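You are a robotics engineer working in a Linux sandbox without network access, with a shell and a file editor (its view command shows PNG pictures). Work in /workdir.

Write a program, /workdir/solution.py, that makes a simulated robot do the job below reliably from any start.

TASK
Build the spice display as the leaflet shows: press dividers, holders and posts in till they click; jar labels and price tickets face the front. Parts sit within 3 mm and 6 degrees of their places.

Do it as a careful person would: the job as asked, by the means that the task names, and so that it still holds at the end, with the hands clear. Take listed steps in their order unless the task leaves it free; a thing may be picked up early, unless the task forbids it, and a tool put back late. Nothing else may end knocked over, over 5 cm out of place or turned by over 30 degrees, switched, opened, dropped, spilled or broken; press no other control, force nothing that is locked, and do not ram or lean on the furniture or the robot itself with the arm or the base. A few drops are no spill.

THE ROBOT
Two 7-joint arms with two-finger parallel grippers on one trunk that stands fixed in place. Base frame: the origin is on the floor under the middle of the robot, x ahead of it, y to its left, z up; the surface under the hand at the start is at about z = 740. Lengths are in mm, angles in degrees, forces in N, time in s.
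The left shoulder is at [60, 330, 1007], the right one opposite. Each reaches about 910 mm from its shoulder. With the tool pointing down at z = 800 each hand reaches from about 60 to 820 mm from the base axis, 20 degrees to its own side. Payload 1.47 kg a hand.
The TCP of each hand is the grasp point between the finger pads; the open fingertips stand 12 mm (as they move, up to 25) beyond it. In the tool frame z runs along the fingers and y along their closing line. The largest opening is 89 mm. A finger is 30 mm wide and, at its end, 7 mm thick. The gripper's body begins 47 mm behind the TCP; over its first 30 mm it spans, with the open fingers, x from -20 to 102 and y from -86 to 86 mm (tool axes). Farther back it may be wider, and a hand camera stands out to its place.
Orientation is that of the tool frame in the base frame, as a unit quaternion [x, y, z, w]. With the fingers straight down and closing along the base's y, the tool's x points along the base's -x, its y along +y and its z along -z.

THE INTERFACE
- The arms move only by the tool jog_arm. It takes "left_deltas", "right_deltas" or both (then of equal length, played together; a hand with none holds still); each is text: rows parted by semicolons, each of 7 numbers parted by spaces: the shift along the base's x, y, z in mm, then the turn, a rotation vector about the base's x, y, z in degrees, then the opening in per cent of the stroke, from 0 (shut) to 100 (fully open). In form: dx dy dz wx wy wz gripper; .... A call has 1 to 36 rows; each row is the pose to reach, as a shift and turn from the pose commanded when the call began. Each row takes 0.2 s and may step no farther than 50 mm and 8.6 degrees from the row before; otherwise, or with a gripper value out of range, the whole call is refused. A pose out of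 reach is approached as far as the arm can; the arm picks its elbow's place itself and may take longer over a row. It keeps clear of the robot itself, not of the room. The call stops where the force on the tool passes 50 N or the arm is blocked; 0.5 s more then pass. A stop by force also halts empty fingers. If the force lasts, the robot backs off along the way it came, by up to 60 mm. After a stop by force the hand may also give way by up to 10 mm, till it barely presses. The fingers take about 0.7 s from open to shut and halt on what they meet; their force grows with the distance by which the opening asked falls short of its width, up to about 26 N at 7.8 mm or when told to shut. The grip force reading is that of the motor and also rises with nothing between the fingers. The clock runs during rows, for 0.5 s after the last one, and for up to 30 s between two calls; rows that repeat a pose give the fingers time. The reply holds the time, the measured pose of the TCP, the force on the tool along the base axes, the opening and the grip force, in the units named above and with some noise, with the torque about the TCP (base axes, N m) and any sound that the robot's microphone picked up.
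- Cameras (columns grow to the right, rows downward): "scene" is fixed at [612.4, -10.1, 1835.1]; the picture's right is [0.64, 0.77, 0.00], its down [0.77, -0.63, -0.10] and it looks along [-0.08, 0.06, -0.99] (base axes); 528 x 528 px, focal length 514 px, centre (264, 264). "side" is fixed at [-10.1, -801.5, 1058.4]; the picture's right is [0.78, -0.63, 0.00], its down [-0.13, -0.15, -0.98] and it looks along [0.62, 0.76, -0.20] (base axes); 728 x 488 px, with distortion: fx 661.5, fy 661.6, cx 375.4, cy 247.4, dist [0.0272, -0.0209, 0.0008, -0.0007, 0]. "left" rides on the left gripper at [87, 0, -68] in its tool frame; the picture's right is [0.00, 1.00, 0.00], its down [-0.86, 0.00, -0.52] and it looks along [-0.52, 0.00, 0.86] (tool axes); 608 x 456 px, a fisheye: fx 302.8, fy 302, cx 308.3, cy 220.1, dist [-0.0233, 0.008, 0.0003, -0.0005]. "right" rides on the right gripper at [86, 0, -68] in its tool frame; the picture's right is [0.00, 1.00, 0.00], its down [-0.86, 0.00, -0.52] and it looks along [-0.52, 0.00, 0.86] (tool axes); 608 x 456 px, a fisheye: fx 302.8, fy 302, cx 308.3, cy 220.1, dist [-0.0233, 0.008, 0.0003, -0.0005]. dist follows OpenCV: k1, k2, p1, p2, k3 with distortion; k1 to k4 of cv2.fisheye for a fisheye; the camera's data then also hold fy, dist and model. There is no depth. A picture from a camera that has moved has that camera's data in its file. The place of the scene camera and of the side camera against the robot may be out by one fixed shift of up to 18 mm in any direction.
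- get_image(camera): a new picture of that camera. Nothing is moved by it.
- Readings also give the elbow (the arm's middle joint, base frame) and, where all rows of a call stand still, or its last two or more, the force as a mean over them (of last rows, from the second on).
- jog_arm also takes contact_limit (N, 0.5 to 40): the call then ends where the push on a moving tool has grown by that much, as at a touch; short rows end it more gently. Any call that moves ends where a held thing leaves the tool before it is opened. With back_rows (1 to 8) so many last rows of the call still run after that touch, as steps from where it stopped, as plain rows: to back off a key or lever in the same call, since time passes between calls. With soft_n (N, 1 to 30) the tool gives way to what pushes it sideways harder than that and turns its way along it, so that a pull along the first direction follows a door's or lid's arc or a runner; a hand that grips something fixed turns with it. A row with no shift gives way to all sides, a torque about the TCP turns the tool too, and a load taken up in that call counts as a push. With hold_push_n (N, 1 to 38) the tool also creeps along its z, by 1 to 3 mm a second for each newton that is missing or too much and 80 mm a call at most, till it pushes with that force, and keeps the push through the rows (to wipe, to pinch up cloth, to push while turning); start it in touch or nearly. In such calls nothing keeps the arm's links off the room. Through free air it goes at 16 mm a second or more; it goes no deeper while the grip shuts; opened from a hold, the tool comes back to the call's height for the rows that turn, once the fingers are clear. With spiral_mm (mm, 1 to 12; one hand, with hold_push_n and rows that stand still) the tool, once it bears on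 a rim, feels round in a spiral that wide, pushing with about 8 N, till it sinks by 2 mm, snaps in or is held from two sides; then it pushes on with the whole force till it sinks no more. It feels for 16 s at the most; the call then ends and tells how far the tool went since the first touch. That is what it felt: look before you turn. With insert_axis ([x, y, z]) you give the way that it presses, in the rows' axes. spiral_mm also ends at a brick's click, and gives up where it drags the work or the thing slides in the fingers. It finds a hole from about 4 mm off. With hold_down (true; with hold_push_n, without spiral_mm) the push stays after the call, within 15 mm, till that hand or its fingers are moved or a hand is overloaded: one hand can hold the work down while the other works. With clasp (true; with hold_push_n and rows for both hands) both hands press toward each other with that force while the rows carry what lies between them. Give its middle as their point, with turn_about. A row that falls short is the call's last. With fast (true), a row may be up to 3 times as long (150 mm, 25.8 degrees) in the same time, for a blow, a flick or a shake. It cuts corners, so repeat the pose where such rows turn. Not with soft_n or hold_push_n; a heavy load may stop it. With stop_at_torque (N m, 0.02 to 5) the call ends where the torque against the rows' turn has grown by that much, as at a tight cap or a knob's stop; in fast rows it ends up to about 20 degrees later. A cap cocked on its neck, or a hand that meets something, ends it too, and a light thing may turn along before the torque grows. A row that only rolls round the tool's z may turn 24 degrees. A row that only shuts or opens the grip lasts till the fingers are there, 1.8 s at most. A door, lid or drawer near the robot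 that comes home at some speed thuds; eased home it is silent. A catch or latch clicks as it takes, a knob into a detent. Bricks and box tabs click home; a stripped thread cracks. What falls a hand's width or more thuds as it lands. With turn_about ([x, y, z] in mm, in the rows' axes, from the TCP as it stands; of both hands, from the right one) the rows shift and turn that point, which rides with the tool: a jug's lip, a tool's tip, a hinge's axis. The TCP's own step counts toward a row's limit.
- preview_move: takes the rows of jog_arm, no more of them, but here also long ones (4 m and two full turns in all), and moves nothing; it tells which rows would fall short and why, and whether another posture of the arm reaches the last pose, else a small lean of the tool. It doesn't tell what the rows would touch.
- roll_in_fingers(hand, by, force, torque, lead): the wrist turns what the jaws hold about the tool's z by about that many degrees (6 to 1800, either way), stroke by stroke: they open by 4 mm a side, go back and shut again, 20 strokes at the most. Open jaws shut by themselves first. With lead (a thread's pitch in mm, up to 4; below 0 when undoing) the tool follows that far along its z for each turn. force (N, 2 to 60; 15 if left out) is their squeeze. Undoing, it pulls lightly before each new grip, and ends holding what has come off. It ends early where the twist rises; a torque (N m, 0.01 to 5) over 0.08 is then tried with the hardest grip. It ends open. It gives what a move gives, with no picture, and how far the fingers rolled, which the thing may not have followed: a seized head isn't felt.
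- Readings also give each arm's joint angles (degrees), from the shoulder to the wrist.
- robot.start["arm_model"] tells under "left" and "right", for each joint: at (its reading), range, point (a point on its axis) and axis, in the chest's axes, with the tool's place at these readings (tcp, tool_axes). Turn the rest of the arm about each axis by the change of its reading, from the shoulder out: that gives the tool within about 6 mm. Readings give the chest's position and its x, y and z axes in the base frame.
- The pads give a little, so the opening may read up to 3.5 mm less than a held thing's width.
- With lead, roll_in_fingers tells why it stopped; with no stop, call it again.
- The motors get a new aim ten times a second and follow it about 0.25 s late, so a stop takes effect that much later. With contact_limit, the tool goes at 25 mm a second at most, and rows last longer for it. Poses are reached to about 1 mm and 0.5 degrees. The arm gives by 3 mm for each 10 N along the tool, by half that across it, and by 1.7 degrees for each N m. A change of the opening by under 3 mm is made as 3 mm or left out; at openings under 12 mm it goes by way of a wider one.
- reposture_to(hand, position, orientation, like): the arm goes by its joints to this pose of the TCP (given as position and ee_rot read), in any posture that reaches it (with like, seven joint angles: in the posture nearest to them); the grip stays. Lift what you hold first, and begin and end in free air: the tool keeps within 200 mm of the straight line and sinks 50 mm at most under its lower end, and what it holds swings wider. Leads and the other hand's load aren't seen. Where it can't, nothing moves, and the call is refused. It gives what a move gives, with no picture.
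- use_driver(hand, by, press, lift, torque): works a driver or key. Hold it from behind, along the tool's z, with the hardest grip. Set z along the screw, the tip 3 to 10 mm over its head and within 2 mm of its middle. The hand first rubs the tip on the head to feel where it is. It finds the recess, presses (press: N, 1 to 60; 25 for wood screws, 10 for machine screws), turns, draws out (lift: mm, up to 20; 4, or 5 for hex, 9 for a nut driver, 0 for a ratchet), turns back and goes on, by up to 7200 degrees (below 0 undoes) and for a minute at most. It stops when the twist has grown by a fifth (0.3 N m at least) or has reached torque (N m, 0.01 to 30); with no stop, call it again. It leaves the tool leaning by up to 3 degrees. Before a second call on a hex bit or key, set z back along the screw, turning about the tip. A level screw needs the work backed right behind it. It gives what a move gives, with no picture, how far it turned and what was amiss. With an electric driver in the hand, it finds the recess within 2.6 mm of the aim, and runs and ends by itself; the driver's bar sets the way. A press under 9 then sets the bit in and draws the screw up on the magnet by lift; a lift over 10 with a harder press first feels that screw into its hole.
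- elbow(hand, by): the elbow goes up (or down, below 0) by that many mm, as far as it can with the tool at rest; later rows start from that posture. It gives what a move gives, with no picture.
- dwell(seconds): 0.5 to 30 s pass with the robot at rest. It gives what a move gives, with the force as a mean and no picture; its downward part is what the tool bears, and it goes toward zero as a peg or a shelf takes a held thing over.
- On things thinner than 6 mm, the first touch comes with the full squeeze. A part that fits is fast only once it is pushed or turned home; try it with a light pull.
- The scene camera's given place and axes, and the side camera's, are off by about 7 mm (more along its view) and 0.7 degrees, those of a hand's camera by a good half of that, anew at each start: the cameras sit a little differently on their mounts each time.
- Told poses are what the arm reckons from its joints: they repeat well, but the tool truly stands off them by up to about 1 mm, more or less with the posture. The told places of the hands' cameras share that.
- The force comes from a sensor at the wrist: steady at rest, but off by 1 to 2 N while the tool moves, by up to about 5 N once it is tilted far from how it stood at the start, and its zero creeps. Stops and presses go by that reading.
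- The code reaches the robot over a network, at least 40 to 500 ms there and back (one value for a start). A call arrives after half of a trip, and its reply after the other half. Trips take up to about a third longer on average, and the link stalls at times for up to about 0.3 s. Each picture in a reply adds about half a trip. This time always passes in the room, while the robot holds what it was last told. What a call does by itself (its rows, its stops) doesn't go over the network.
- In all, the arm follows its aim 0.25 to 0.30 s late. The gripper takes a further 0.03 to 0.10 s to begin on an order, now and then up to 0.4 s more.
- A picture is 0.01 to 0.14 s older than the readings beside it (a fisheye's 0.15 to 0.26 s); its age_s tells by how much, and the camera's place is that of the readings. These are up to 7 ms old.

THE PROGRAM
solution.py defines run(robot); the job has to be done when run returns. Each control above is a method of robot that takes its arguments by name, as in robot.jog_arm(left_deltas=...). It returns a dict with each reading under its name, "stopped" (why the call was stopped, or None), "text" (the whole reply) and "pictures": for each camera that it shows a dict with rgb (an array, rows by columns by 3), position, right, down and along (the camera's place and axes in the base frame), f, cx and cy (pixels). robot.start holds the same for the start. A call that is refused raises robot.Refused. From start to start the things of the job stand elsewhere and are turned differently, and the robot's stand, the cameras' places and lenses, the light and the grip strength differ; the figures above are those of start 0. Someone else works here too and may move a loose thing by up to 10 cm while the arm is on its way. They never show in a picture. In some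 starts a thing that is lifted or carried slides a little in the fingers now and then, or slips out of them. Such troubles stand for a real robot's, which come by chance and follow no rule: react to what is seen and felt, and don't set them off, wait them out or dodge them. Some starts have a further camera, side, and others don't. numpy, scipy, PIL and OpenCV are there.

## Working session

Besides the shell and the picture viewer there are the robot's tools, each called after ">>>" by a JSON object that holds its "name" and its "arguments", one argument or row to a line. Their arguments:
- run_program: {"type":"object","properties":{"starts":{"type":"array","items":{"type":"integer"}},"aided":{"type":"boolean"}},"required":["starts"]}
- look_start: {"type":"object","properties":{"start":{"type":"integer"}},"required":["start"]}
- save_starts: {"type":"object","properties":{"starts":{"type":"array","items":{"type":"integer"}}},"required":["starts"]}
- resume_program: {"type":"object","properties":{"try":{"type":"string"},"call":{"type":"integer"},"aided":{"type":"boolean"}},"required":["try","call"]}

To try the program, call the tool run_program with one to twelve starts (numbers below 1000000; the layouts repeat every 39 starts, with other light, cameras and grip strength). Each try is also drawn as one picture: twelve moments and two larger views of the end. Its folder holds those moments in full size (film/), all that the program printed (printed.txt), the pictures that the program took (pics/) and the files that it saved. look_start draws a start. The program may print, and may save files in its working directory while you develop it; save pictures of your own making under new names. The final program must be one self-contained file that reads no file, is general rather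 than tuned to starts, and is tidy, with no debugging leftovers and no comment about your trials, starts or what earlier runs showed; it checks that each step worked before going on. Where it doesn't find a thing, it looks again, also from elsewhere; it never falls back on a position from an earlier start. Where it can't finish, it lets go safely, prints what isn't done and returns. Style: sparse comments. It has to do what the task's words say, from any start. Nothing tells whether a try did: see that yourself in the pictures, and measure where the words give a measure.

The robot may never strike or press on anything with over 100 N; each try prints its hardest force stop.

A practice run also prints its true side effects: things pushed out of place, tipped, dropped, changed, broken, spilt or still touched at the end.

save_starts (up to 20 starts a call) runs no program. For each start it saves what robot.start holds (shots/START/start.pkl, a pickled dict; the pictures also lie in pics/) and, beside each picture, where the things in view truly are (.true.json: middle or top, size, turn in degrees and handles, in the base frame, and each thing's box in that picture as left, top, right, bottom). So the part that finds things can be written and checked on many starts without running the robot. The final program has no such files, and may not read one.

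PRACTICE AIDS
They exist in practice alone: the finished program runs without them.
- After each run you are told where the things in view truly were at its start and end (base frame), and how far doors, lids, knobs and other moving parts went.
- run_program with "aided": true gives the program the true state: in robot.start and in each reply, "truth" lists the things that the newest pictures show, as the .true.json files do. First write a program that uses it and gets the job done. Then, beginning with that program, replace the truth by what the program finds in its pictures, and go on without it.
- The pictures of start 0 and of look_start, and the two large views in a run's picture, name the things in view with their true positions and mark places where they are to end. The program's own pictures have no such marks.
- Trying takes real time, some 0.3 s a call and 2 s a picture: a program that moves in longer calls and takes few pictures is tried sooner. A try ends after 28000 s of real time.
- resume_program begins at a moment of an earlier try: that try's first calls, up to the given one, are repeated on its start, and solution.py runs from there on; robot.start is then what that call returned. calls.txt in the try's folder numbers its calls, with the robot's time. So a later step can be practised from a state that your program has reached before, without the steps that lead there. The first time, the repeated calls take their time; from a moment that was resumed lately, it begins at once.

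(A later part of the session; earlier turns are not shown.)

```bash
cd /workdir; cat src/f_job.py
```

```text
# ---------------------------------------------------------------- handling

# The axes that may point up when a part is put aside.
STABLE = {'divider': (Y, -Y), 'post': (X,), 'holder': (X, -X), 'ticket': (X, -X), 'jar': (Z, X), 'sign': (Z, X, -X)}


def offset(part, goal):
    """How far the part's lower end is from where the goal has it, and by how many degrees it is turned."""
    foot = [(0, 0, part.shape.lo[2])] if part.kind in ROUND else part.shape.corners[part.shape.corners[:, 2] <= 0]
    degrees = angle(part.pose[:3, 2], goal[:3, 2]) if part.kind == 'post' else norm(rotvec(part.pose @ inv(goal)))
    return norm(moved(part.pose, foot) - moved(goal, foot)).max(), degrees


def upright(part):
    return part.pose[2, 2] > .9


def entered(part):
    """Whether a part that is to be pressed in has its pegs in the holes already."""
    if part.kind not in PRESSED or part.goal is None:
        return False
    off = (part.pose - part.goal)[:3, 3]
    return upright(part) and norm(off[:2]) < 2.5 and off[2] < 4.5


class Hands(Scene):
    """Takes parts up, passes them from hand to hand and puts them aside."""

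    nudges = 0

    def holder_of(self, part):
        return next((arm for arm in self.arms if arm.held is part), None)

    def plan_for(self, part, goals, without=()):
        holding = None
        if arm := self.holder_of(part):
            holding = Stance(arm, Grasp(part.kind, inv(arm.grip), arm.width), part.pose, False)
            holding.cost = holding.extra = 0.0
            holding.grasp.possible = True
        return plan(self.arms, part, goals, [t for t in self.known(part) if t not in without], holding)

    def fetch(self, part, goals, make_way=True):
        """Brings the part into a hand that can set it down at one of the goals; returns that hand's stance there."""
        for attempt in range(8):
            if part.pose is None:
                self.hunt(part)
            if not self.holder_of(part):
                self.study(part)
            way = self.plan_for(part, goals)
            if way is None and not make_way:
                break
            if way is None:
                self.make_way(part, goals)
                continue
            note('plan', part, part.pose, way.cost, way.pick.arm.side, pt(way.pick.tcp), way.pick.gap, way.place.arm.side, pt(way.place.tcp), way.place.gap)  #dev
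            if self.holder_of(part) or self.pick(part, way.pick, attempt > 0):
                if way.meet is not None:
                    self.hand_over(part, way)
                return way.place
        raise Trouble(f'the {part} could not be taken up')

    def pick(self, part, stance, lenient):
        """Takes the part up, unless a last look shows that it has moved."""
        arm, grasp = stance.arm, stance.grasp
        arm.set_gap(stance.gap)
        arm.travel(stance.hover())
        view = arm.look()
        if not self.confirm(part, view, lenient):
            return False
        self.review([view], part)
        options = [Stance(arm, grasp, part.pose @ flat(0, 0, 0, yaw), False) for yaw in TURNS.get(part.kind, (0,))]
        now = min(options, key=lambda s: norm(rotvec(s.tcp @ inv(stance.tcp))))
        if (norm((now.tcp - stance.tcp)[:3, 3]) > 6 or norm(rotvec(now.tcp @ inv(stance.tcp))) > 16
                or now.judge(self.known(part)) == np.inf):
            return False
        if now.gap != stance.gap:
            arm.set_gap(now.gap)
        arm.line(now.hover())
        part.origin = part.pose
        self.grasp(arm, part, now.tcp, grasp)
        if not entered(part) and arm.feel(now.way * (36 if part.kind == 'post' else 14), 25, 5):
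            self.let_go(arm, now.gap, now.way)
            part.lose()
            raise Trouble(f'the {part} would not come up')
        return True

    def grasp(self, arm, part, tcp, grasp):
        start, gap = arm.aim, arm.opening * STROKE / 100
        touched = arm.feel((tcp - start)[:3, 3], 7, 5) and norm((tcp - arm.pose)[:3, 3]) > 3
        if not touched:
            if grasp.by_edges and not self.holder_of(part) and abs(part.pose[2, 2]) < .2:
                arm.feel(-10 * Z, 3.5, 1)
            arm.set_gap(0, 3)
        if touched or not max(grasp.width - 4.5, .6) < arm.gap < grasp.width + 2.5:
            missed = f'the fingers did not close on the {part} ({arm.gap:.1f} mm)'
            arm.set_gap(gap, 2)
            arm.line(start)
            if not self.holder_of(part):
                part.lose()
            raise Trouble(missed)
        off = inv(arm.pose) @ tcp
        arm.held, arm.width, arm.sag = part, grasp.width, np.zeros(3)
        arm.grip = pose(off[:3, 3] * (1, 0, 1), turn(Y, rotvec(off)[1])) @ inv(grasp.tcp)
        part.placed, part.views = False, []

    def let_go(self, arm, gap, way):
        """Opens and draws back till the fingertips are clear of the part."""
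        part, arm.held = arm.held, None
        arm.set_gap(gap, 3)
        reach = (moved(part.pose, part.shape.corners) @ way).max() - (moved(arm.pose, gripper(round(gap)).corners) @ way).min()
        arm.line(shifted(arm.aim, way * min(reach + 25, 75)), 12)

    def hand_over(self, part, way):
        giver, taker, grasp = way.pick.arm, way.place.arm, way.place.grasp
        if not taker.parked():
            taker.park()
        giver.travel(way.meet @ inv(giver.grip))
        taker.set_gap(grasp.width + 16)
        taker.travel(backed(part.pose @ grasp.tcp, 55))
        self.measure(giver, [taker.look(), giver.look()])
        taker.line(backed(part.pose @ grasp.tcp, 45))
        self.grasp(taker, part, part.pose @ grasp.tcp, grasp)
        self.let_go(giver, giver.width + 16, -giver.pose[:3, 2])
        giver.park()

    def measure(self, arm, views):
        """Finds how the part sits in the fingers, whose own view comes last; tells whether all of that was seen."""
        part, others, own = arm.held, self.known(arm.held), views[-1]
        start, sight = shifted(part.pose, own.sag - arm.sag), unit(part.centre - own.eye)
        lay = lambda spread, shift: fit(part, views, others, spread, arm.pose[:3, :3], shifted(start, shift))
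        best = lay((1, .4, 1, .2, .6, .2), 0)
        for doubt in (1, 3):
            slid = max((lay(doubt * np.array([2, .4, 2.5, .3, 3, .3]), shift) for shift in (0, 3 * sight, -3 * sight, -5 * Z, -10 * Z)),
                       key=lambda result: result[1])
            T, met, length = best = slid if slid[1] > best[1] + .04 else best
            if met > .6 and length > 40:
                break
        if met < .5 or length < 40:
            return False
        margin = np.inf
        if part.kind == 'jar':
            U, margin = facing_label(part, T, views, others)
            note('label', yaw_of(inv(T) @ U), margin)  #dev
            T = U if margin > CLEAR else T
        elif part.kind == 'ticket' and part.hints:
            T = upright_print(part, T, views, others)[0]
        elif part.kind == 'post' and part.hints:
            U, other, _ = fit(part, views, others, (.5,) * 6, start=T @ pose(115.2 * Z, turn(Y, 180)))
            note('ends', met, other, [view.id for view in views])  #dev
            T = U if other > met + .04 else T
        part.pose, arm.grip, arm.sag = T, inv(arm.pose) @ T, own.sag
        return margin > CLEAR

    def spots(self, part):
        """Poses at rest on the mats, clear of all else: the handiest two for each way up and each heading."""
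        others = [t for t in self.known(part) if t.kind not in FLOORS]
        shoulder = min((arm.shoulder for arm in self.arms), key=lambda point: norm(point - part.centre))
        for up, yaw in itertools.product(sorted(STABLE[part.kind], key=lambda up: -up @ (part.pose[2, :3] + 3 * Z)), (0, 90, -90, 180)):
            R, options = turn(Z, yaw) @ (self.base.pose[:3, :3] if up[2] else levelled(part.pose, up)), []
            for mat, x, y in itertools.product(self.mats.values(), range(-110, 111, 22), range(-88, 89, 22)):
                T = pose(moved(mat.pose, (x, y, 0)) - np.r_[(R @ part.shape.centre)[:2], (part.shape.corners @ R[2]).min()], R)
                points = moved(T, part.shape.points[::4])
                if (abs(moved(inv(mat.pose), points)[:, :2]) < mat.shape.hi[:2] - 7).all() and mat.distance(points + 8 * Z, 8) > 7.5:
                    if (room := min(t.distance(points, 70) for t in others)) > 12:
                        options.append((norm((T[:3, 3] - shoulder)[:2]) / 100 - room / 15, T))
            poses = [T for _, T in sorted(options, key=lambda option: option[0])]
            yield from poses[:1] + [T for T in poses if norm((T - poses[0])[:3, 3]) > 70][:1]

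    def put_aside(self, part, spot):
        note('aside', part, spot)  #dev
        stance = self.fetch(part, [spot], make_way=False)
        arm = stance.arm
        arm.travel(shifted(stance.where, 20 * Z) @ inv(arm.grip))
        if not arm.feel(-26 * Z, 3, 1.5):
            arm.feel(-6 * Z, 3, 1)
        self.let_go(arm, stance.gap, Z)
        part.pose = at_rest(part, part.pose, self.known(part), self.table)
        self.confirm(part, arm.look())

    def make_way(self, part, goals):
        """Moves what is in the way, or the part itself, so that the part can then be brought to a goal."""
        nearness = lambda t: min(apart(t, Thing(part.kind, T), 140) for T in (part.pose, *goals))
        near = sorted((t for t in self.known(part) if t in self.parts and nearness(t) < 140), key=nearness)
        loose = [t for t in near if not t.placed and (t.kind in ('jar', 'sign') or not upright(t))]
        if self.clear(part, goals, loose):
            return
        for spot in self.spots(part):
            if self.plan_for(part, [spot]) and plan(self.arms, Thing(part.kind, spot), goals, self.known(part)):
                return self.put_aside(part, spot)
        if not self.clear(part, goals, loose + [t for t in near if t.placed and t.kind not in PRESSED]):
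            if self.holder_of(part):
                raise Trouble(f'there is no way to bring the {part} to its place')
            self.nudge(part, goals)

    def clear(self, part, goals, movable):
        """Puts one of the movable things aside, if without them the part could get to a goal; tells whether it did."""
        if not movable or self.holder_of(part) or not self.plan_for(part, goals, movable):
            return False
        rest = [t for t in self.known(part) if t not in movable]
        for blocker in sorted(movable, key=lambda t: not self.plan_for(part, goals, [t]))[:3]:
            for spot in itertools.islice(self.spots(blocker), 8):
                if self.plan_for(blocker, [spot]) and plan(self.arms, part, goals, rest + [Thing(blocker.kind, spot)]):
                    self.put_aside(blocker, spot)
                    return True
        return False

    def shifts(self, part, goals):
        """The free ways to slide a lying part: first those after which it can be taken, then those that gain most room."""
        others, options = self.known(part), []
        there = lambda shift: Thing(part.kind, shifted(part.pose, shift))
        least = [min(apart(part, t), .5) for t in others]
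        for way in heading(yaw_of(self.base.pose) + np.arange(0, 360, 45)):
            for length in range(15, 181, 15):
                x, y, _ = part.centre + length * way - self.base.centre
                if x < -170 or abs(y) > 480 or any(apart(there(length * way + 2 * Z), t) < room for t, room in zip(others, least)):
                    break
                room = sum(apart(there(length * way), t, 40) for t in others if t.kind not in FLOORS or t.pose[2, 3] > part.centre[2])
                far = min(norm((part.centre + length * way - arm.shoulder)[:2]) for arm in self.arms)
                options += [(length / 8 + 2 * max(far - 670, 0) - room, length * way)] * (length % 30 == 0)
        shifts = [shift for _, shift in sorted(options, key=lambda option: option[0])]
        yield from (shift for shift in shifts[:10] if plan(self.arms, there(shift), goals, others))
        yield from RNG.permutation(shifts[:3])

    def fingertips_at(self, tip, way, obstacles):
        """An arm, and a pose from which its shut fingertips can slide that way from the point; None if there is none."""
        for lean, arm, yaw in itertools.product((0, 25, 45), self.nearest_arms(tip), range(0, 360, 45)):
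            R = turn(unit(np.cross(tip - arm.shoulder, Z)), lean) @ tool_axes(180 + yaw)
            T = pose(np.r_[(tip - fingertip(0) * R[:, 2])[:2], tip[2] - (gripper(0).corners @ R[2]).min()], R)
            poses = [shifted(T, way * f + 3 * Z) for f in np.linspace(0, 1, 5)]
            if (all(arm.posture(U) is not None for U in poses[::4])
                    and min(self.room(moved(U, gripper(0).points), obstacles, 3) for U in poses + [shifted(T, 30 * Z)]) > 1.5):
                return arm, T
        return None

    def nudge(self, part, goals):
        """Slides a lying part out of a tight place with the shut fingertips, from behind or from on top."""
        others, corners = self.known(part), moved(part.pose, part.shape.corners)
        floor, top = lambda point: floor_under(point, others, self.table), corners[:, 2].max()
        self.nudges += 1
        for shift in () if upright(part) else self.shifts(part, goals):
            behind = part.centre - unit(shift) * (((part.centre - corners) @ unit(shift)).max() + 20)
            pushes = [(np.r_[behind[:2], floor(behind)], shift + 10 * unit(shift), 3), (np.r_[part.centre[:2], top], shift, 8)]
            for tip, way, force in pushes[::1 if self.nudges % 3 else -1]:
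                if floor(tip + way) == floor(tip) == floor(part.centre) and (found := self.fingertips_at(tip, way, others)):
                    note('drag', part, tip, way, force)  #dev
                    arm, T = found
                    arm.set_gap(0)
                    arm.travel(shifted(T, (top - tip[2] + 20) * Z))
                    arm.feel((T - arm.aim)[:3, 3] - 6 * Z, 3.5, 1.5)
                    if way is shift:
                        arm.jog([shifted(arm.aim, way * f) for f in np.clip(np.linspace(-.2, 1, 36), 0, 1)], hold_push_n=force)
                    else:
                        arm.feel(way, 12, 4)
                    arm.line(shifted(arm.aim, 50 * Z))
                    part.pose = shifted(part.pose, shift)
                    return part.lose()
        part.lose()
        raise Trouble(f'there is no way to grip the {part}')

    def recover(self, trouble=None, keep=None):
        """Frees the hands of all but the part to keep, and takes the free ones out of the way."""
        for arm in sorted(self.arms, key=lambda arm: not (isinstance(trouble, Slipped) and trouble.arm is arm)):
            with contextlib.suppress(Trouble):
                if isinstance(trouble, Slipped) and trouble.arm is arm and (part := arm.held):
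                    arm.held = None
                    part.lose()
                    arm.set_gap(arm.width + 16)
                    arm.feel(40 * Z, 15, 5)
                elif arm.held and arm.held is not keep:
                    self.put_down(arm)
        for arm in self.arms:
            with contextlib.suppress(Trouble):
                if not arm.held and not isinstance(trouble, Slipped):
                    arm.park()

    def put_down(self, arm):
        """Sets what the hand holds on a mat, or failing that on whatever is under it."""
        part = arm.held
        with contextlib.suppress(Trouble):
            for spot in itertools.islice((T for T in self.spots(part) if self.plan_for(part, [T])), 1):
                self.put_aside(part, spot)
        if arm := self.holder_of(part):
            with contextlib.suppress(Slipped):
                any(arm.feel(-90 * Z, 4, 2.5) for _ in range(4))
            self.let_go(arm, arm.width + 12, Z)
        if part.pose is not None:
            part.lose()


# ---------------------------------------------------------------- the job

# How far above its seat a part first meets what takes it.
ENTRY = {'divider': 8, 'post': 10, 'holder': 8, 'ticket': 18, 'jar': 40, 'sign': 18}
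WATCH_FROM = {'divider': 230, 'post': 240, 'holder': 190, 'ticket': 190, 'jar': 230, 'sign': 290}


class Step:
    def __init__(self, name, kind, colour, place):
        self.name, self.kind, self.colour, self.place = name, kind, colour, pose(place)
        self.part = None

    def done(self):
        return bool(self.part and self.part.placed)


class Job(Hands):
    def steps(self):
        """The leaflet's steps in their order."""
        lanes = list(zip(self.lanes, LANES))
        return ([Step(f'divider {i}', 'divider', None, p) for i, p in enumerate(DIVIDER_PLACES, 1)]
                + [Step(f'post {i}', 'post', None, p) for i, p in enumerate(POST_PLACES, 1)]
                + [Step(f'holder {i}', 'holder', None, (HOLDER_X, y, 0)) for i, y in enumerate(LANES, 1)]
                + [Step(f'{colour} ticket', 'ticket', colour, (HOLDER_X, y, TICKET_Z)) for colour, y in lanes]
                + [Step(f'{row} {colour} jar', 'jar', colour, (x, y, 0))
                   for row, x in zip(('back', 'front'), JAR_ROWS) for colour, y in (lanes[1], lanes[0], lanes[2])]
                + [Step('sign', 'sign', None, SIGN_PLACE)])

    def install(self, step):
        note('STEP', step.name, DEV['t'], DEV['calls'], time.process_time(), time.time() - DEV['wall'])  #dev
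        for arm in self.arms:
            arm.barred = []
        for left in range(8)[::-1]:
            try:
                step.part = step.part or self.choose(step)
                step.part.goal = self.base.pose @ step.place
                stance = self.fetch(step.part, [step.part.goal])
                place = inv(self.base.pose) @ stance.where
                self.seat(stance.arm, place, stance.gap)
                if not step.done():
                    self.inspect(stance.arm, step.part, place, .7 if left > 4 else 1)
            except Trouble as trouble:
                note('TROUBLE', trouble)  #dev
                self.recover(trouble, step.part if left % 2 else None)
                if not left and not step.done():
                    raise
            if step.done():
                return

    def choose(self, step):
        """Of the parts that would do, the easiest."""
        spare = [t for t in self.parts if (t.kind, t.colour) == (step.kind, step.colour) and not t.placed]
        if len(spare) == 1:
            return spare[0]
        ways = [t.pose is not None and self.plan_for(t, [self.base.pose @ step.place]) for t in spare]
        return spare[int(np.argmin([way.cost if way else 99 for way in ways]))]

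    def observe(self, arm, part, place, height, again=0):
        """Both hands' views of the part; the free hand looks along the line on which the fingers close, if it can."""
        goal = self.base.pose @ place
        azimuths = np.degrees(np.arctan2(*arm.pose[1::-1, 1])) + np.array([0, 180])
        if part.kind == 'jar':
            azimuths = yaw_of(goal) + np.array([125, -125])
        elif part.kind == 'ticket' and part.hints:
            azimuths = yaw_of(goal) + np.array([180])
        points = np.outer((-.95, -.8, .8, .95), part.shape.hi * (1, 1, 0)) + height * Z
        view = arm.other.watch(moved(goal, (0, 0, 30)), azimuths + (0, 40, -40)[again % 3], 38, WATCH_FROM[part.kind], 75,
                               again > 0, part, points)
        return self.anchor([view for view in (view, arm.look()) if view])

    def over(self, place, height):
        return shifted(self.base.pose @ place, height * Z)

    def align(self, arm, place):
        """Brings the held part just over its place, as both hands' cameras see it."""
        part, misses = arm.held, 0
        for i in range(4):
            height = ENTRY[part.kind] + (6 if i else 11)
            goal = self.over(place, height) @ inv(arm.grip)
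            near = norm((goal - arm.aim)[:2, 3]) < 12 and norm(rotvec(goal @ inv(arm.aim))) < 12
            (arm.line if near else arm.travel)(goal)
            views = self.observe(arm, part, place, 18 * (part.kind == 'jar'), misses)
            seen = len(views) > 1 and self.measure(arm, views)
            distance, degrees = offset(part, self.over(place, height))
            note('align', i, part.pose, distance, degrees, seen, [view.id for view in views])  #dev
            if degrees > 10:
                raise Trouble(f'the {part} has turned in the fingers')
            if seen and distance < 2.5 and degrees < 2.5:
                break
            misses += not seen
        arm.line(self.over(place, ENTRY[part.kind] + 3) @ inv(arm.grip))

    def seat(self, arm, place, gap):
        """Lowers the held part into its place, presses it till it clicks if it is of that kind, and lets go."""
        part, pressed = arm.held, arm.held.kind in PRESSED
        height = lambda: part.pose[2, 3] - self.over(place, 0)[2, 3]
        for attempt in range(4):
            if attempt or not entered(part):
                self.align(arm, place)
            clicks = self.clicks
            if attempt and part.kind != 'jar':
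                arm.jog([arm.aim] * 3, hold_push_n=30 if pressed else 8, spiral_mm=2 + attempt, insert_axis=[0, 0, -1])
            elif pressed:
                arm.feel(-(height() + 30) * Z, 30, 1.5)
            else:
                arm.feel(-(height() + .8) * Z, 4, 1.5)
            home = self.clicks > clicks if pressed else height() < 7
            note('seat', part, home, part.pose, self.over(place, 0))  #dev
            # A pressed part that resists a light pull is fast, even if no click was heard.
            if home or arm.feel((ENTRY[part.kind] + 10 - height()) * Z, 6, 2) and pressed and height() < 3:
                # As the hand gives way after a press it can draw the part up again.
                for _ in range(3 * pressed):
                    arm.feel(-25 * Z, 24, 1.5)
                    if arm.force[2] > -2.5:
                        break
                part.pose, part.placed = self.over(place, 0), pressed
                return self.let_go(arm, gap, Z)
        raise Trouble(f'the {part} would not go in')

    def inspect(self, arm, part, place, leeway):
        """Checks by sight that a part that was set down is within that share of the allowed 3 mm and 6 degrees."""
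        for again in range(3):
            views, others = self.observe(arm, part, place, .7 * part.shape.hi[2], again), self.known(part)
            seen = Sighting(Blotch(part, views, others), others, self.over(place, 0), (2, 2, .3, .4, .4, 2))
            if seen.worth > (.75 if part.kind == 'ticket' else .55):
                part.pose, part.views = seen.pose, views
                break
        else:
            part.lose()
            self.hunt(part)
        if part.kind == 'jar':
            T, margin = facing_label(part, part.pose, part.views, others)
            part.pose = T if margin > CLEAR else part.pose @ flat(0, 0, 0, label_end(part.pose, part.views, others))
        else:
            leeway = 1.3
        distance, degrees = offset(part, self.over(place, 0))
        note('inspect', part, part.pose, distance, degrees, seen.worth, [view.id for view in views])  #dev
        if distance > 3 * leeway or degrees > 6 * leeway:
            raise Trouble(f'the {part} is off its place')
        part.placed = True

    def audit(self, steps):
        """Looks from all round whether the parts of these steps, which stand loose, are still in their places."""
        views = self.surround(self.base.centre, 270, 40)
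        for step in steps:
            part, others = step.part, self.known(step.part)
            blotch = Blotch(part, views, others)
            seen = max((Sighting(blotch, others, part.pose, (s, s, .5, .5, .5, 2)) for s in (1.5, 6)), key=lambda s: s.worth)
            if seen.length < 100:
                continue
            part.pose, part.views = seen.pose, views
            if not self.read_print(part):
                part.pose = seen.pose
            distance, degrees = min(offset(part, self.over(step.place @ flat(0, 0, 0, yaw), 0)) for yaw in TURNS.get(part.kind, (0,)))
            note('checked', part, seen.worth, seen.length, distance, degrees, [view.id for view in views])  #dev
            if seen.worth < .5 or distance > 3.5 or degrees > 9:
                note('audit', part)  #dev
                part.lose()

    def build(self, steps):
        """Takes the steps in their order, and again those whose parts turn out to have been disturbed."""
        pending = lambda: [step for step in steps if not step.done()]
        for _ in range(len(steps) + 12):
            step = pending()[0]
            self.install(step)
            if step.kind not in PRESSED and all(other.kind != step.kind for other in pending()):
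                self.audit([step for step in steps if step.done() and step.kind not in PRESSED])
            if not pending():
                return
        raise Trouble('the parts do not stay in their places')


def run(robot):
    job, steps = Job(robot), []
    try:
        for twist in (0, 15, -15):
            try:
                job.survey(twist)
                break
            except Trouble as trouble:
                note('TROUBLE', trouble)  #dev
                job.recover()
                if twist < 0:
                    raise
        steps = job.steps()
        job.build(steps)
        print('The display is built.')
    except Trouble as trouble:
        print(f'Stopped: {trouble}. Not done:', ', '.join(step.name for step in steps if not step.done()) or 'all steps')
    finally:
        DEV['until'] = 1e9  #dev
        job.recover()
        note('END', DEV['t'], DEV['calls'], time.process_time(), time.time() - DEV['wall'])  #dev
        job.overview()  #dev
```

```bash
cd /workdir; cat src/d_plan.py src/e_look.py
```

```text
# ---------------------------------------------------------------- grasps

# For each part: the closing line, the width along it, the thin way of the part where it lies on its side,
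# and points for the pads, each with how far the fingertips go past it and a cost.
PINCHES = {
    'divider': [(Y, 5, None, [((0, 0, 30), 10, 0), ((0, 0, 30), 4, 2), ((32, 0, 26), 10, 2), ((-32, 0, 26), 10, 2)]),
                (Z, 40, Y, [((x, 0, 20), 1.5, 4 + abs(x) / 13) for x in (0, 13, -13)])],
    'post': [pinch for a in range(0, 180, 30) for pinch in (
        (heading(a), 13, None, [((0, 0, 98), 12, 0), ((0, 0, 112), 4.5, 3.7), ((0, 0, 6), 4.5, 3.8)]),
        (heading(a), 13, heading(a + 90), [((0, 0, z), 4.5, 2 + abs(z - 60) / 30) for z in (60, 90, 30)]))],
    'holder': [(X, 9, None, [((0, 0, 13), 8, 0), ((0, 0, 16), 5, .4)]),
               (Y, 52, X, [((0, 0, z), 4, 3 + abs(z - 10) / 6) for z in (10, 17, 3, 24, -4)])],
    'ticket': [(X, 2, None, [((0, 0, 31), 6, 0), ((0, 0, 33), 3, .5), ((0, 0, 5), 6, 4)]
                + [((0, y, z), 4, 4) for y in (-17, 17) for z in (5, 20)]),
               (Y, 44, X, [((0, 0, z), -1, 6 + abs(z - 16) / 5) for z in (18, 12, 24, 6, 30)])],
    'jar': [(heading(a), 46, None, [((0, 0, 76), 9, 0), ((0, 0, 79), 4.5, 1), ((0, 0, 36), 10, 3)]) for a in range(0, 180, 15)]
           + [(heading(a), 46, None, [(s * heading(a + 90) + 76 * Z, 9, .5) for s in (8, -8)]) for a in (45, 135)],
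    'sign': [(X, 12, None, [((0, y, 42), 12, abs(y) / 30) for y in (0, 45, -45)]),
             (Z, 55, X, [((0, y, 27.5), 6, 3 + abs(y) / 45) for y in (0, 45, -45)])],
}
TURNS = {'divider': (0, 180), 'holder': (0, 180), 'sign': (0, 180), 'post': range(0, 360, 30)}
HOVER = 30


def apart(a, b, within=12.0):
    return min(a.distance(moved(b.pose, b.shape.points), within), b.distance(moved(a.pose, a.shape.points), within))


def hand_at(T, gap):
    return Thing('hand', T, shape=gripper(round(gap)))


def backed(T, distance):
    return shifted(T, -distance * T[:3, 2])


class Grasp:
    """A way to hold a part: the pose of the tool in the part's frame."""

    def __init__(self, kind, tcp, width, cost=0.0):
        self.kind, self.tcp, self.width, self.cost = kind, tcp, width, cost
        self.by_edges = kind in ('ticket', 'divider') and width > 30

    def possible(self):
        return apart(hand_at(self.tcp, self.width + 2), Thing(self.kind, np.eye(4))) > .3


@functools.cache
def grasps(kind):
    found = []
    for axis, width, thin, points in PINCHES[kind]:
        for (point, past, cost), degrees, s in itertools.product(points, range(0, 360, 15), (1, -1)):
            approach = turn(axis, degrees) @ (X if axis[2] else -Z)
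            R = np.c_[np.cross(s * axis, approach), s * axis, approach]
            found.append(Grasp(kind, pose(point + approach * (past - fingertip(width)), R), width, cost))
            if thin is not None and .7 < abs(approach @ thin) < .99:
                # A leaning hand takes a lying part with the corners of its fingers.
                down = thin * np.sign(approach @ thin)
                corner = R @ (16 * np.sign(R[:, 0] @ down), 0, fingertip(width))
                found.append(Grasp(kind, pose(point + past * down - corner, R), width, cost + 1))
    return found


class Stance:
    """An arm holding a part, by a grasp, where the part rests or is to rest."""

    def __init__(self, arm, grasp, where, placing):
        self.arm, self.grasp, self.where, self.placing = arm, grasp, where, placing
        self.tcp = where @ grasp.tcp
        self.tilt = angle(self.tcp[:3, 2], -Z)
        self.way = unit(Z - self.tcp[:3, 1] * self.tcp[2, 1])
        facing = np.arctan2(-self.tcp[0, 1], self.tcp[1, 1]) - np.arctan2(*(self.tcp[:3, 3] - arm.shoulder)[1::-1])
        self.twist = wrap(np.degrees(facing) - 180)
        stretch = max(norm(self.tcp[:3, 3] - 247 * self.tcp[:3, 2] - arm.shoulder) - 660, 0)
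        self.cost = (grasp.cost / 2 + (self.tilt / (22 if placing else 32)) ** 2 + (self.twist / 170) ** 4 + (stretch / 55) ** 2
                     + (not placing) * max(-arm.outward * self.tcp[1, 3], 0) / 100)
        self.gap = self.extra = None

    def hover(self):
        """The tool's pose with the fingertips above the part's top."""
        top = moved(self.where, SHAPES[self.grasp.kind].corners)[:, 2].max()
        return shifted(self.tcp, self.way * (top + HOVER - moved(self.tcp, gripper(round(self.gap)).corners)[:, 2].min()))

    def judge(self, obstacles):
        """Picks the opening to come or leave with, and returns the further cost of tight room; inf if it can't be done."""
        if self.extra is None:
            self.extra = self.tightness(obstacles)
        return self.extra

    def tightness(self, obstacles):
        arm, width = self.arm, self.grasp.width
        if norm(self.tcp[:3, 3] - 247 * self.tcp[:3, 2] - arm.shoulder) > 725 or not self.grasp.possible:
            return np.inf
        near = [t for t in obstacles if norm(t.centre - self.tcp[:3, 3]) < t.shape.radius + 260]
        if (least := self.spare(self.tcp, width + 1, near)) < 0:
            return np.inf
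        for h in (0, 90):
            if (q := arm.posture(shifted(self.tcp, h * self.way))) is None or arm.link_room(q, obstacles) < AMPLE:
                return np.inf
        for cost, more in enumerate((16, 11, 7, 4) if self.placing else (8, 5) if self.grasp.by_edges else (26, 18, 12, 8, 5)):
            self.gap = min(max(width + more, 13), 88)
            if min(self.spare(shifted(self.tcp, h * self.way), self.gap, near) for h in (0, 12, 30, 55, 85)) >= min(more / 8, 2):
                return (.15 if self.placing else .35) * cost + .1 * max(5 - least, 0)
        return np.inf

    def spare(self, T, gap, obstacles):
        """Room beyond the least that the fingers need, and that the rest of the hand needs."""
        hand = hand_at(T, gap)
        points, fingers = moved(T, hand.shape.points), hand.shape.points[:, 2] > fingertip(gap) - 43
        floors = [t for t in obstacles if t.kind in FLOORS]
        if self.arm.rig.room(points[fingers], floors, 2) < (-1.5 if self.grasp.by_edges else 1.2):
            return -1.0
        spare = self.arm.rig.room(points[~fingers], obstacles, 11) - 5
        for thing in obstacles:
            if thing not in floors and norm(thing.centre - T[:3, 3]) < thing.shape.radius + 90 and spare >= 0:
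                spare = min(spare, apart(hand, thing) - 1)
        return spare


def cheapest(options, obstacles, count=1):
    """Of (cost, stances) options, those few that cost least once their stances are judged."""
    best = []
    for cost, stances in sorted(options, key=lambda option: option[0]):
        if len(best) >= count and cost >= best[count - 1][0]:
            break
        for stance in sorted(stances, key=lambda s: s.extra is None):
            if (cost := cost + stance.judge(obstacles)) == np.inf:
                break
        else:
            best = sorted(best + [(cost, stances)], key=lambda option: option[0])
    return best[:count]


def meeting(give, take, obstacles):
    """A pose in free air at which the part can pass from one grasp to the other, with its cost; None if there is none."""
    a, b = give.grasp.tcp, take.grasp.tcp
    if not 25 < angle(a[:3, 2], b[:3, 2]) < 140:
        return None
    room = min(apart(hand_at(backed(U, d), one.grasp.width + 16), hand_at(V, two.grasp.width), 15)
               for U, V, one, two in ((b, a, take, give), (a, b, give, take)) for d in (0, 20, 45))
    if room < 4:
        return None
    down, across = unit(a[:3, 2] + b[:3, 2]), unit(a[:3, 2] - b[:3, 2])
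    middle = give.arm.rig.base.pose[:3, 3] * (1, 0, 1)
    level = Rotation.align_vectors([-Z, unit(take.arm.shoulder - give.arm.shoulder)], [down, across])[0].as_matrix()
    choices = itertools.product((0, 25, -25, 50, -50), (0, 20, -20), (-105, -50, 10), (90, 140, 190, 240))
    for spin, lean, x, z in sorted(choices, key=lambda c: abs(c[0]) / 25 + abs(c[1]) / 20 + c[2] / 60 + c[3] / 70)[:60]:
        R = turn(Z, spin) @ turn(X, lean) @ level
        M = pose(middle + (x, 0, z) - R @ (a + b)[:3, 3] / 2, R)
        poses = [(s.arm, backed(M @ s.grasp.tcp, d)) for s in (give, take) for d in (0, 55)]
        if all(arm.rig.room(moved(T, gripper(60).points), obstacles, 25) >= 25 and arm.posture(T) is not None for arm, T in poses):
            return M, (15 - room) / 8 + (abs(spin) + abs(lean)) / 60
    return None


class Plan:
    """How a part gets to its goal: taken up by one stance, set down by another, between hands at meet if they differ."""

    def __init__(self, cost, pick, place, meet=None):
        self.cost, self.pick, self.place, self.meet = cost, pick, place, meet


def plan(arms, part, goals, obstacles, holding=None):
    """The best plan to bring the part to one of the goals, or None. holding: the stance of an arm that has it already."""
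    goals = [goal @ flat(0, 0, 0, yaw) for goal in goals for yaw in TURNS.get(part.kind, (0,))]
    places_by = lambda arm, grasp: [s for goal in goals if goal[2, :3] @ grasp.tcp[:3, 2] < -.62 for s in [Stance(arm, grasp, goal, True)]]
    if holding:
        picks = [holding]
    elif any(apart(Thing(part.kind, shifted(part.pose, h * Z)), t) < min(apart(part, t), 0) - 1
             for h in (10, 25, 45) for t in obstacles if t.kind in PINCHES and not t.placed):
        return None
    else:
        picks = [Stance(arm, grasp, part.pose, False) for grasp in grasps(part.kind) for arm in arms
                 if part.pose[2, :3] @ grasp.tcp[:3, 2] < -.48 and abs(part.pose[2, :3] @ grasp.tcp[:3, 1]) < .5]
    direct = cheapest([(pick.cost + place.cost + abs(pick.twist - place.twist) / 200, (pick, place))
                       for pick in picks for place in places_by(pick.arm, pick.grasp)], obstacles)
    plans = [Plan(cost, *stances) for cost, stances in direct]
    for arm in arms:
        if plans and min(p.cost for p in plans) < 6:
            break
        gives = cheapest([(s.cost, (s,)) for s in picks if s.arm is arm], obstacles, 24)
        takes = gives and cheapest([(s.cost, (s,)) for grasp in grasps(part.kind) for s in places_by(arm.other, grasp)], obstacles, 24)
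        for cost, give, take in sorted(((a + b + 4, give, take) for a, (give,) in gives for b, (take,) in takes), key=lambda o: o[0]):
            if plans and cost >= min(p.cost for p in plans) - .5:
                break
            if met := meeting(give, take, obstacles):
                plans.append(Plan(cost + met[1], give, take, met[0]))
    return min(plans, key=lambda p: p.cost, default=None)


# ---------------------------------------------------------------- keeping track of things

ZONE = Shape([box((-200, 170), 480, (-18, 140)), Prism([(0, 120), (0, 400), (330, 400), (330, 250)], -400, 400, axis=1)], 50)
MAT_SLOTS = {'divider': MAT_DIVIDERS, 'post': MAT_POSTS, 'holder': MAT_HOLDERS, 'ticket': MAT_TICKETS}
SURE = {'divider': .85, 'post': .85, 'holder': .85, 'ticket': .9, 'jar': .88, 'sign': .85}


class Scene(Rig):
    """Finds the things on the table and keeps their poses up to date."""

    def __init__(self, robot):
        super().__init__(robot)
        self.base = self.lanes = None
        self.mats = {}
        self.parts = [Thing('jar', colour=c) for c in COLOURS for _ in JAR_ROWS] + [Thing('sign')]
        self.parts += [Thing(kind) for kind in PRESSED for _ in MAT_SLOTS[kind]] + [Thing('ticket', colour=c) for c in COLOURS]

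    def known(self, but=None):
        return [t for t in self.things if t.pose is not None and t is not but and t.kind != 'zone']

    def nearest_arms(self, point, azimuth=180):
        """The free arms, by their nearness to that side of the point."""
        return sorted((arm for arm in self.arms if not arm.held), key=lambda arm: norm(arm.shoulder - point - 120 * heading(azimuth)))

    def overview(self):
        view = View(self.picture('scene'))
        view.blockers = [body for arm in self.arms for body in arm.bodies()]
        note('look', self, view)  #dev
        return view

    def find_base(self):
        """A view that shows the base's holes, and the base's rough pose."""
        for arm in self.arms:
            arm.park()
        looks = [self.overview] + [functools.partial(arm.watch, np.array([x, y * arm.outward, self.table]), [180], 70, 400)
                                   for x, y in ((550, 0), (700, 100), (450, 250)) for arm in self.arms]
        for look in looks:
            if view := look():
                count, T = match_holes(view, self.table + TABLE_TO_BASE)
                if count > 8:
                    return view, T
        raise Trouble('the base was not found')

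    def survey(self, twist):
        """Finds everything, and how the hand cameras sit; twist turns the ring of views."""
        self.things, self.mats, self.lanes = list(self.parts), {}, None
        for part in self.parts:
            part.pose = None
        first, T = self.find_base()
        self.base, zone = Thing('base', T), Thing('zone', pose(T[:3, 3]), shape=ZONE)
        self.things += [self.base, zone]
        first.white = plate_colour([first], T)
        rough = sorted(find_mats([first], self.base, self.table), key=lambda M: -M[1, 3])
        if len(rough) < 2:
            rough = [T @ flat(-20, y, TABLE_TO_MAT - TABLE_TO_BASE) for y in (300, -300)]
        plate, sides = [], []
        for arm, M in zip(self.arms, rough):
            own = np.degrees(np.arctan2(*(arm.shoulder - T[:3, 3])[1::-1]))
            plate.append([view for aim, azimuth, elevation, distance in (
                ((0, 0, 0), own, 45, 290), ((-30, 40, 0), own - 80, 70, 250), ((0, -50, 0), own, 88, 230),
                ((-30, -40, 0), own + 80, 70, 250), ((-20, 50, 0), 180, 55, 250))
                if (view := arm.watch(moved(T, aim), [azimuth + twist], elevation, distance, 30, True))])
            sides.append([view for aim, azimuth, elevation, distance in (
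                ((30, 0, 0), -90 * arm.outward, 65, 270), ((0, 0, 0), 180, 45, 300), ((0, 0, 0), 180, 75, 330),
                ((40, 60 * arm.outward, 0), 90 * arm.outward, 65, 270))
                if (view := arm.watch(moved(M, aim), [azimuth + twist], elevation, distance, fresh=True))])
            arm.park()
        self.base.pose, mounts, counts = calibrate(plate, T)
        if min(counts) < 3:
            raise Trouble('the hand cameras did not see the base well enough')
        self.table = self.base.pose[2, 3] - TABLE_TO_BASE
        for arm, mount, near, far in zip(self.arms, mounts, plate, sides):
            arm.mount, arm.white = mount, plate_colour(near, self.base.pose)
            for view in near + far:
                view.pose, view.white = view.anchor @ mount, arm.white
        first.pose = shifted(first.pose, (self.base.pose - T)[:3, 3])
        self.lay_out(first, sum(plate, []), sides)
        self.things.remove(zone)

    def lay_out(self, first, plate, sides):
        """Finds the mats, the leaflet and the parts in the survey's views."""
        mats = find_mats([first] + sum(sides, []), self.base, self.table)
        if len(mats) < 2:
            raise Trouble('the two mats were not found')
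        views = {id(M): max(sides, key=lambda side: -norm(side[0].eye - M[:3, 3])) for M in mats}
        warmth = lambda M: sum(level_map(seen := views[id(M)], [likeness(v, c) for v in seen], M[:3, 3] + 84 * Z, 130, 5)[0].sum()
                               for c in ('red', 'yellow'))
        for kind, M in zip(('parts mat', 'jar mat'), sorted(mats, key=warmth)):
            mat = self.mats[kind] = Thing(kind, M)
            mat.views = views[id(M)]
            mat.pose = fit(mat, mat.views, self.known(), (6, 6, 0, 0, 0, 2))[0]
            self.things.append(mat)
        leaflet, met = find_leaflet([first] + plate[::2], self.known(), self.base, self.table)
        self.things.append(leaflet)
        self.lanes = lane_colours(leaflet, plate, self.known(leaflet))
        for azimuth, arm in itertools.product((0, 25), self.arms):
            if not self.lanes and (view := arm.watch(moved(leaflet.pose, (20, -105, 40)), [yaw_of(leaflet.pose) + 180 + azimuth], 40, 280)):
                leaflet.pose = find_leaflet([first, view], self.known(leaflet), self.base, self.table)[0].pose
                self.lanes = lane_colours(leaflet, [view], self.known(leaflet))
        if not self.lanes:
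            raise Trouble("the leaflet's plan could not be read")
        for part in self.parts:
            mat = self.mats['jar mat' if part.colour else 'parts mat']
            part.last, others = mat.pose[:3, 3], self.known()
            for slot in MAT_SLOTS.get(part.kind, ()):
                if all(norm(t.pose[:3, 3] - moved(mat.pose, slot)) > 10 for t in others if t in self.parts):
                    seen = Sighting(Blotch(part, mat.views, others), others, mat.pose @ pose(slot), (1, 1, .3, .3, .3, 1))
                    if seen.worth > (.75 if part.colour else .5) and (not part.colour or seen.share > 0):
                        part.pose, part.views = seen.pose, list(mat.views)
                        break
            if part.pose is None:
                self.spot(part, mat.views, part.last, 320)
        for part in self.parts:
            if part.pose is None:
                self.hunt(part)
        note('layout', *[f'\n{t} {ps(t.pose)}' for t in self.things])  #dev

    def spot(self, part, views, centre, reach):
        return self.accept(part, views, search(part, views, self.known(part), self.table, centre, reach))

    def accept(self, part, views, found, leeway=0.0):
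        note('best', part, found and found.pose, found and found.worth, [view.id for view in views])  #dev
        if not found or found.worth < SURE[part.kind] - leeway:
            return False
        part.pose, part.views = found.pose, list(views)
        self.read_print(part)
        note('found', part, part.pose, found.worth)  #dev
        return True

    def surround(self, centre, distance, elevation=55):
        """Views of a place from above and from three sides."""
        views, twist = [], RNG.uniform(-20, 20)
        for azimuth, rise in ((180, 85), (130, elevation), (-130, elevation), (0, 65)):
            looks = (arm.watch(centre, [azimuth + twist], rise, distance, fresh=True) for arm in self.nearest_arms(centre, azimuth))
            views += itertools.islice(filter(None, looks), 1)
        return self.anchor(views) if views and norm(centre - self.base.centre) < 170 else views

    def hunt(self, part):
        """Looks for a lost part from several sides, near where it last was and then farther off."""
        places = [part.last] + [t.pose[:3, 3] + (0, y, 0) for t in (*self.mats.values(), self.base) for y in (110, -110)]
        for centre in sorted(places, key=lambda place: norm(place - part.last)):
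            for distance, reach, leeway in ((270, 220, 0), (200, 50, .15)):
                centre = np.r_[centre[:2], self.table + 30]
                views = self.surround(centre, distance)
                found = len(views) > 1 and search(part, views, self.known(part), self.table, centre, reach)
                if self.accept(part, views, found, leeway):
                    return self.review(views, part)
                if not found or found.worth < SURE[part.kind] - .35:
                    break
                centre = moved(found.pose, part.shape.centre)
                part.hints = [found.pose] + part.hints[-3:]
        raise Trouble(f'the {part} was not found')

    def in_holder(self, part):
        return abs(part.pose[2, 0]) < .4 and any(t.kind == 'holder' and t.placed and apart(part, t) < 1 for t in self.known(part))

    def read_print(self, part):
        """Turns the part's pose to match its label or print, and tells whether that is beyond doubt."""
        others = self.known(part)
        if part.kind == 'jar':
            part.pose, margin = facing_label(part, part.pose, part.views, others)
        elif part.kind == 'ticket' and self.in_holder(part):
            # The holder hides the print, but a ticket only gets into it the way round that it was held.
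            part.pose = min(same_outline(part, part.pose), key=lambda T: norm(rotvec(T @ inv(self.base.pose))))
            return True
        elif part.kind in ('ticket', 'sign'):
            part.pose, margin = upright_print(part, part.pose, part.views, others)
        else:
            return True
        note('print', part, part.pose, margin, [view.id for view in part.views])  #dev
        return margin > CLEAR

    def study(self, part):
        """Takes further looks till the part's label or print is beyond doubt."""
        for i in range(4):
            if self.read_print(part):
                return
            lying = abs(part.pose[2, 2]) < .7
            normal = heading(180 + (LABEL * (-1) ** i if part.kind == 'jar' else 180 * (i % 2)))
            points = normal * (part.shape.hi[0] + 3) + np.linspace(.3, .6, 4)[:, None] * part.shape.hi * Z
            azimuth = np.degrees(np.arctan2(*(part.pose[:3, :3] @ normal)[1::-1]))
            for arm in self.nearest_arms(part.centre)[:1]:
                view = (arm.watch(part.centre, [azimuth], 75, 200, 90, True) if lying
                        else arm.watch(part.centre, [azimuth], 42, 200, 45, True, part, points))
                if view and not self.confirm(part, view, i > 0):
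                    self.hunt(part)

    def confirm(self, part, view, lenient=False):
        """Corrects a resting part's pose by a new view, or finds where it has been moved; failing that, the part is lost.

        With lenient it is enough that the view does not speak against the pose.
        """
        others, spread = self.known(part), (2, 2, .3, .3, .3, 2.5)
        blotch = Blotch(part, [view], others)
        seen = Sighting(blotch, others, part.pose, spread)
        if seen.worth > SURE[part.kind] - (.3 if part.kind in PRESSED else .2) and norm(moved(seen.pose, part.shape.centre) - part.centre) < 4:
            part.views = part.views + [view]
            part.pose = Sighting(Blotch(part, part.views[-4:], others), others, seen.pose, spread).pose
        elif not (lenient and blotch.share(part.pose) > -.1 or self.spot(part, [view], part.centre, 130)):
            part.lose()
        return part.pose is not None

    def review(self, views, but=None):
        """Looks again for the loose parts that these views do not show where they were."""
        for part in self.parts:
            if part.pose is None or part is but or part.placed and part.kind in PRESSED or any(part is arm.held for arm in self.arms):
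                continue
            near = [view for view in views if norm(view.eye - part.centre) < 330 and view.inside(view.project(part.centre), 25)]
            if near and part.kind != 'post' and Blotch(part, near, self.known(part)).share(part.pose) < -.1:
                note('gone', part, part.pose)  #dev
                part.last, before = part.centre, (part.pose, part.views)
                if self.spot(part, near, part.last, 130) and norm(part.centre - part.last) < 7:
                    part.pose, part.views = before
                part.placed &= part.pose is before[0]

    def anchor(self, views):
        """Follows the base, which lies loose, then shifts each camera till the base falls where its picture shows it."""
        base, others = self.base, self.known(self.base)
        riders = [t for t in self.parts if t.placed and t.kind in ('divider', 'post')]
        for spread in ((1, 1, 0, 0, 0, .5), (4, 4, 0, 0, 0, 2.5), (12, 12, 0, 0, 0, 6)):
            T, met, length = fit(base, views, others, spread, riders=riders)
            if met > .5 and length > 100:
                for part in self.parts:
                    if part.placed:
                        part.pose = T @ inv(base.pose) @ part.pose
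                base.pose = T
                break
        note('base', base.pose, met, length)  #dev
        for view in views:
            T, met, length = fit(base, [view], others, (.6, .6, .6, 0, 0, 0), riders=riders)
            if met > .45 and length > 100:
                view.sag = (base.pose - T)[:3, 3]
                view.pose = shifted(view.pose, view.sag)
        return views
```

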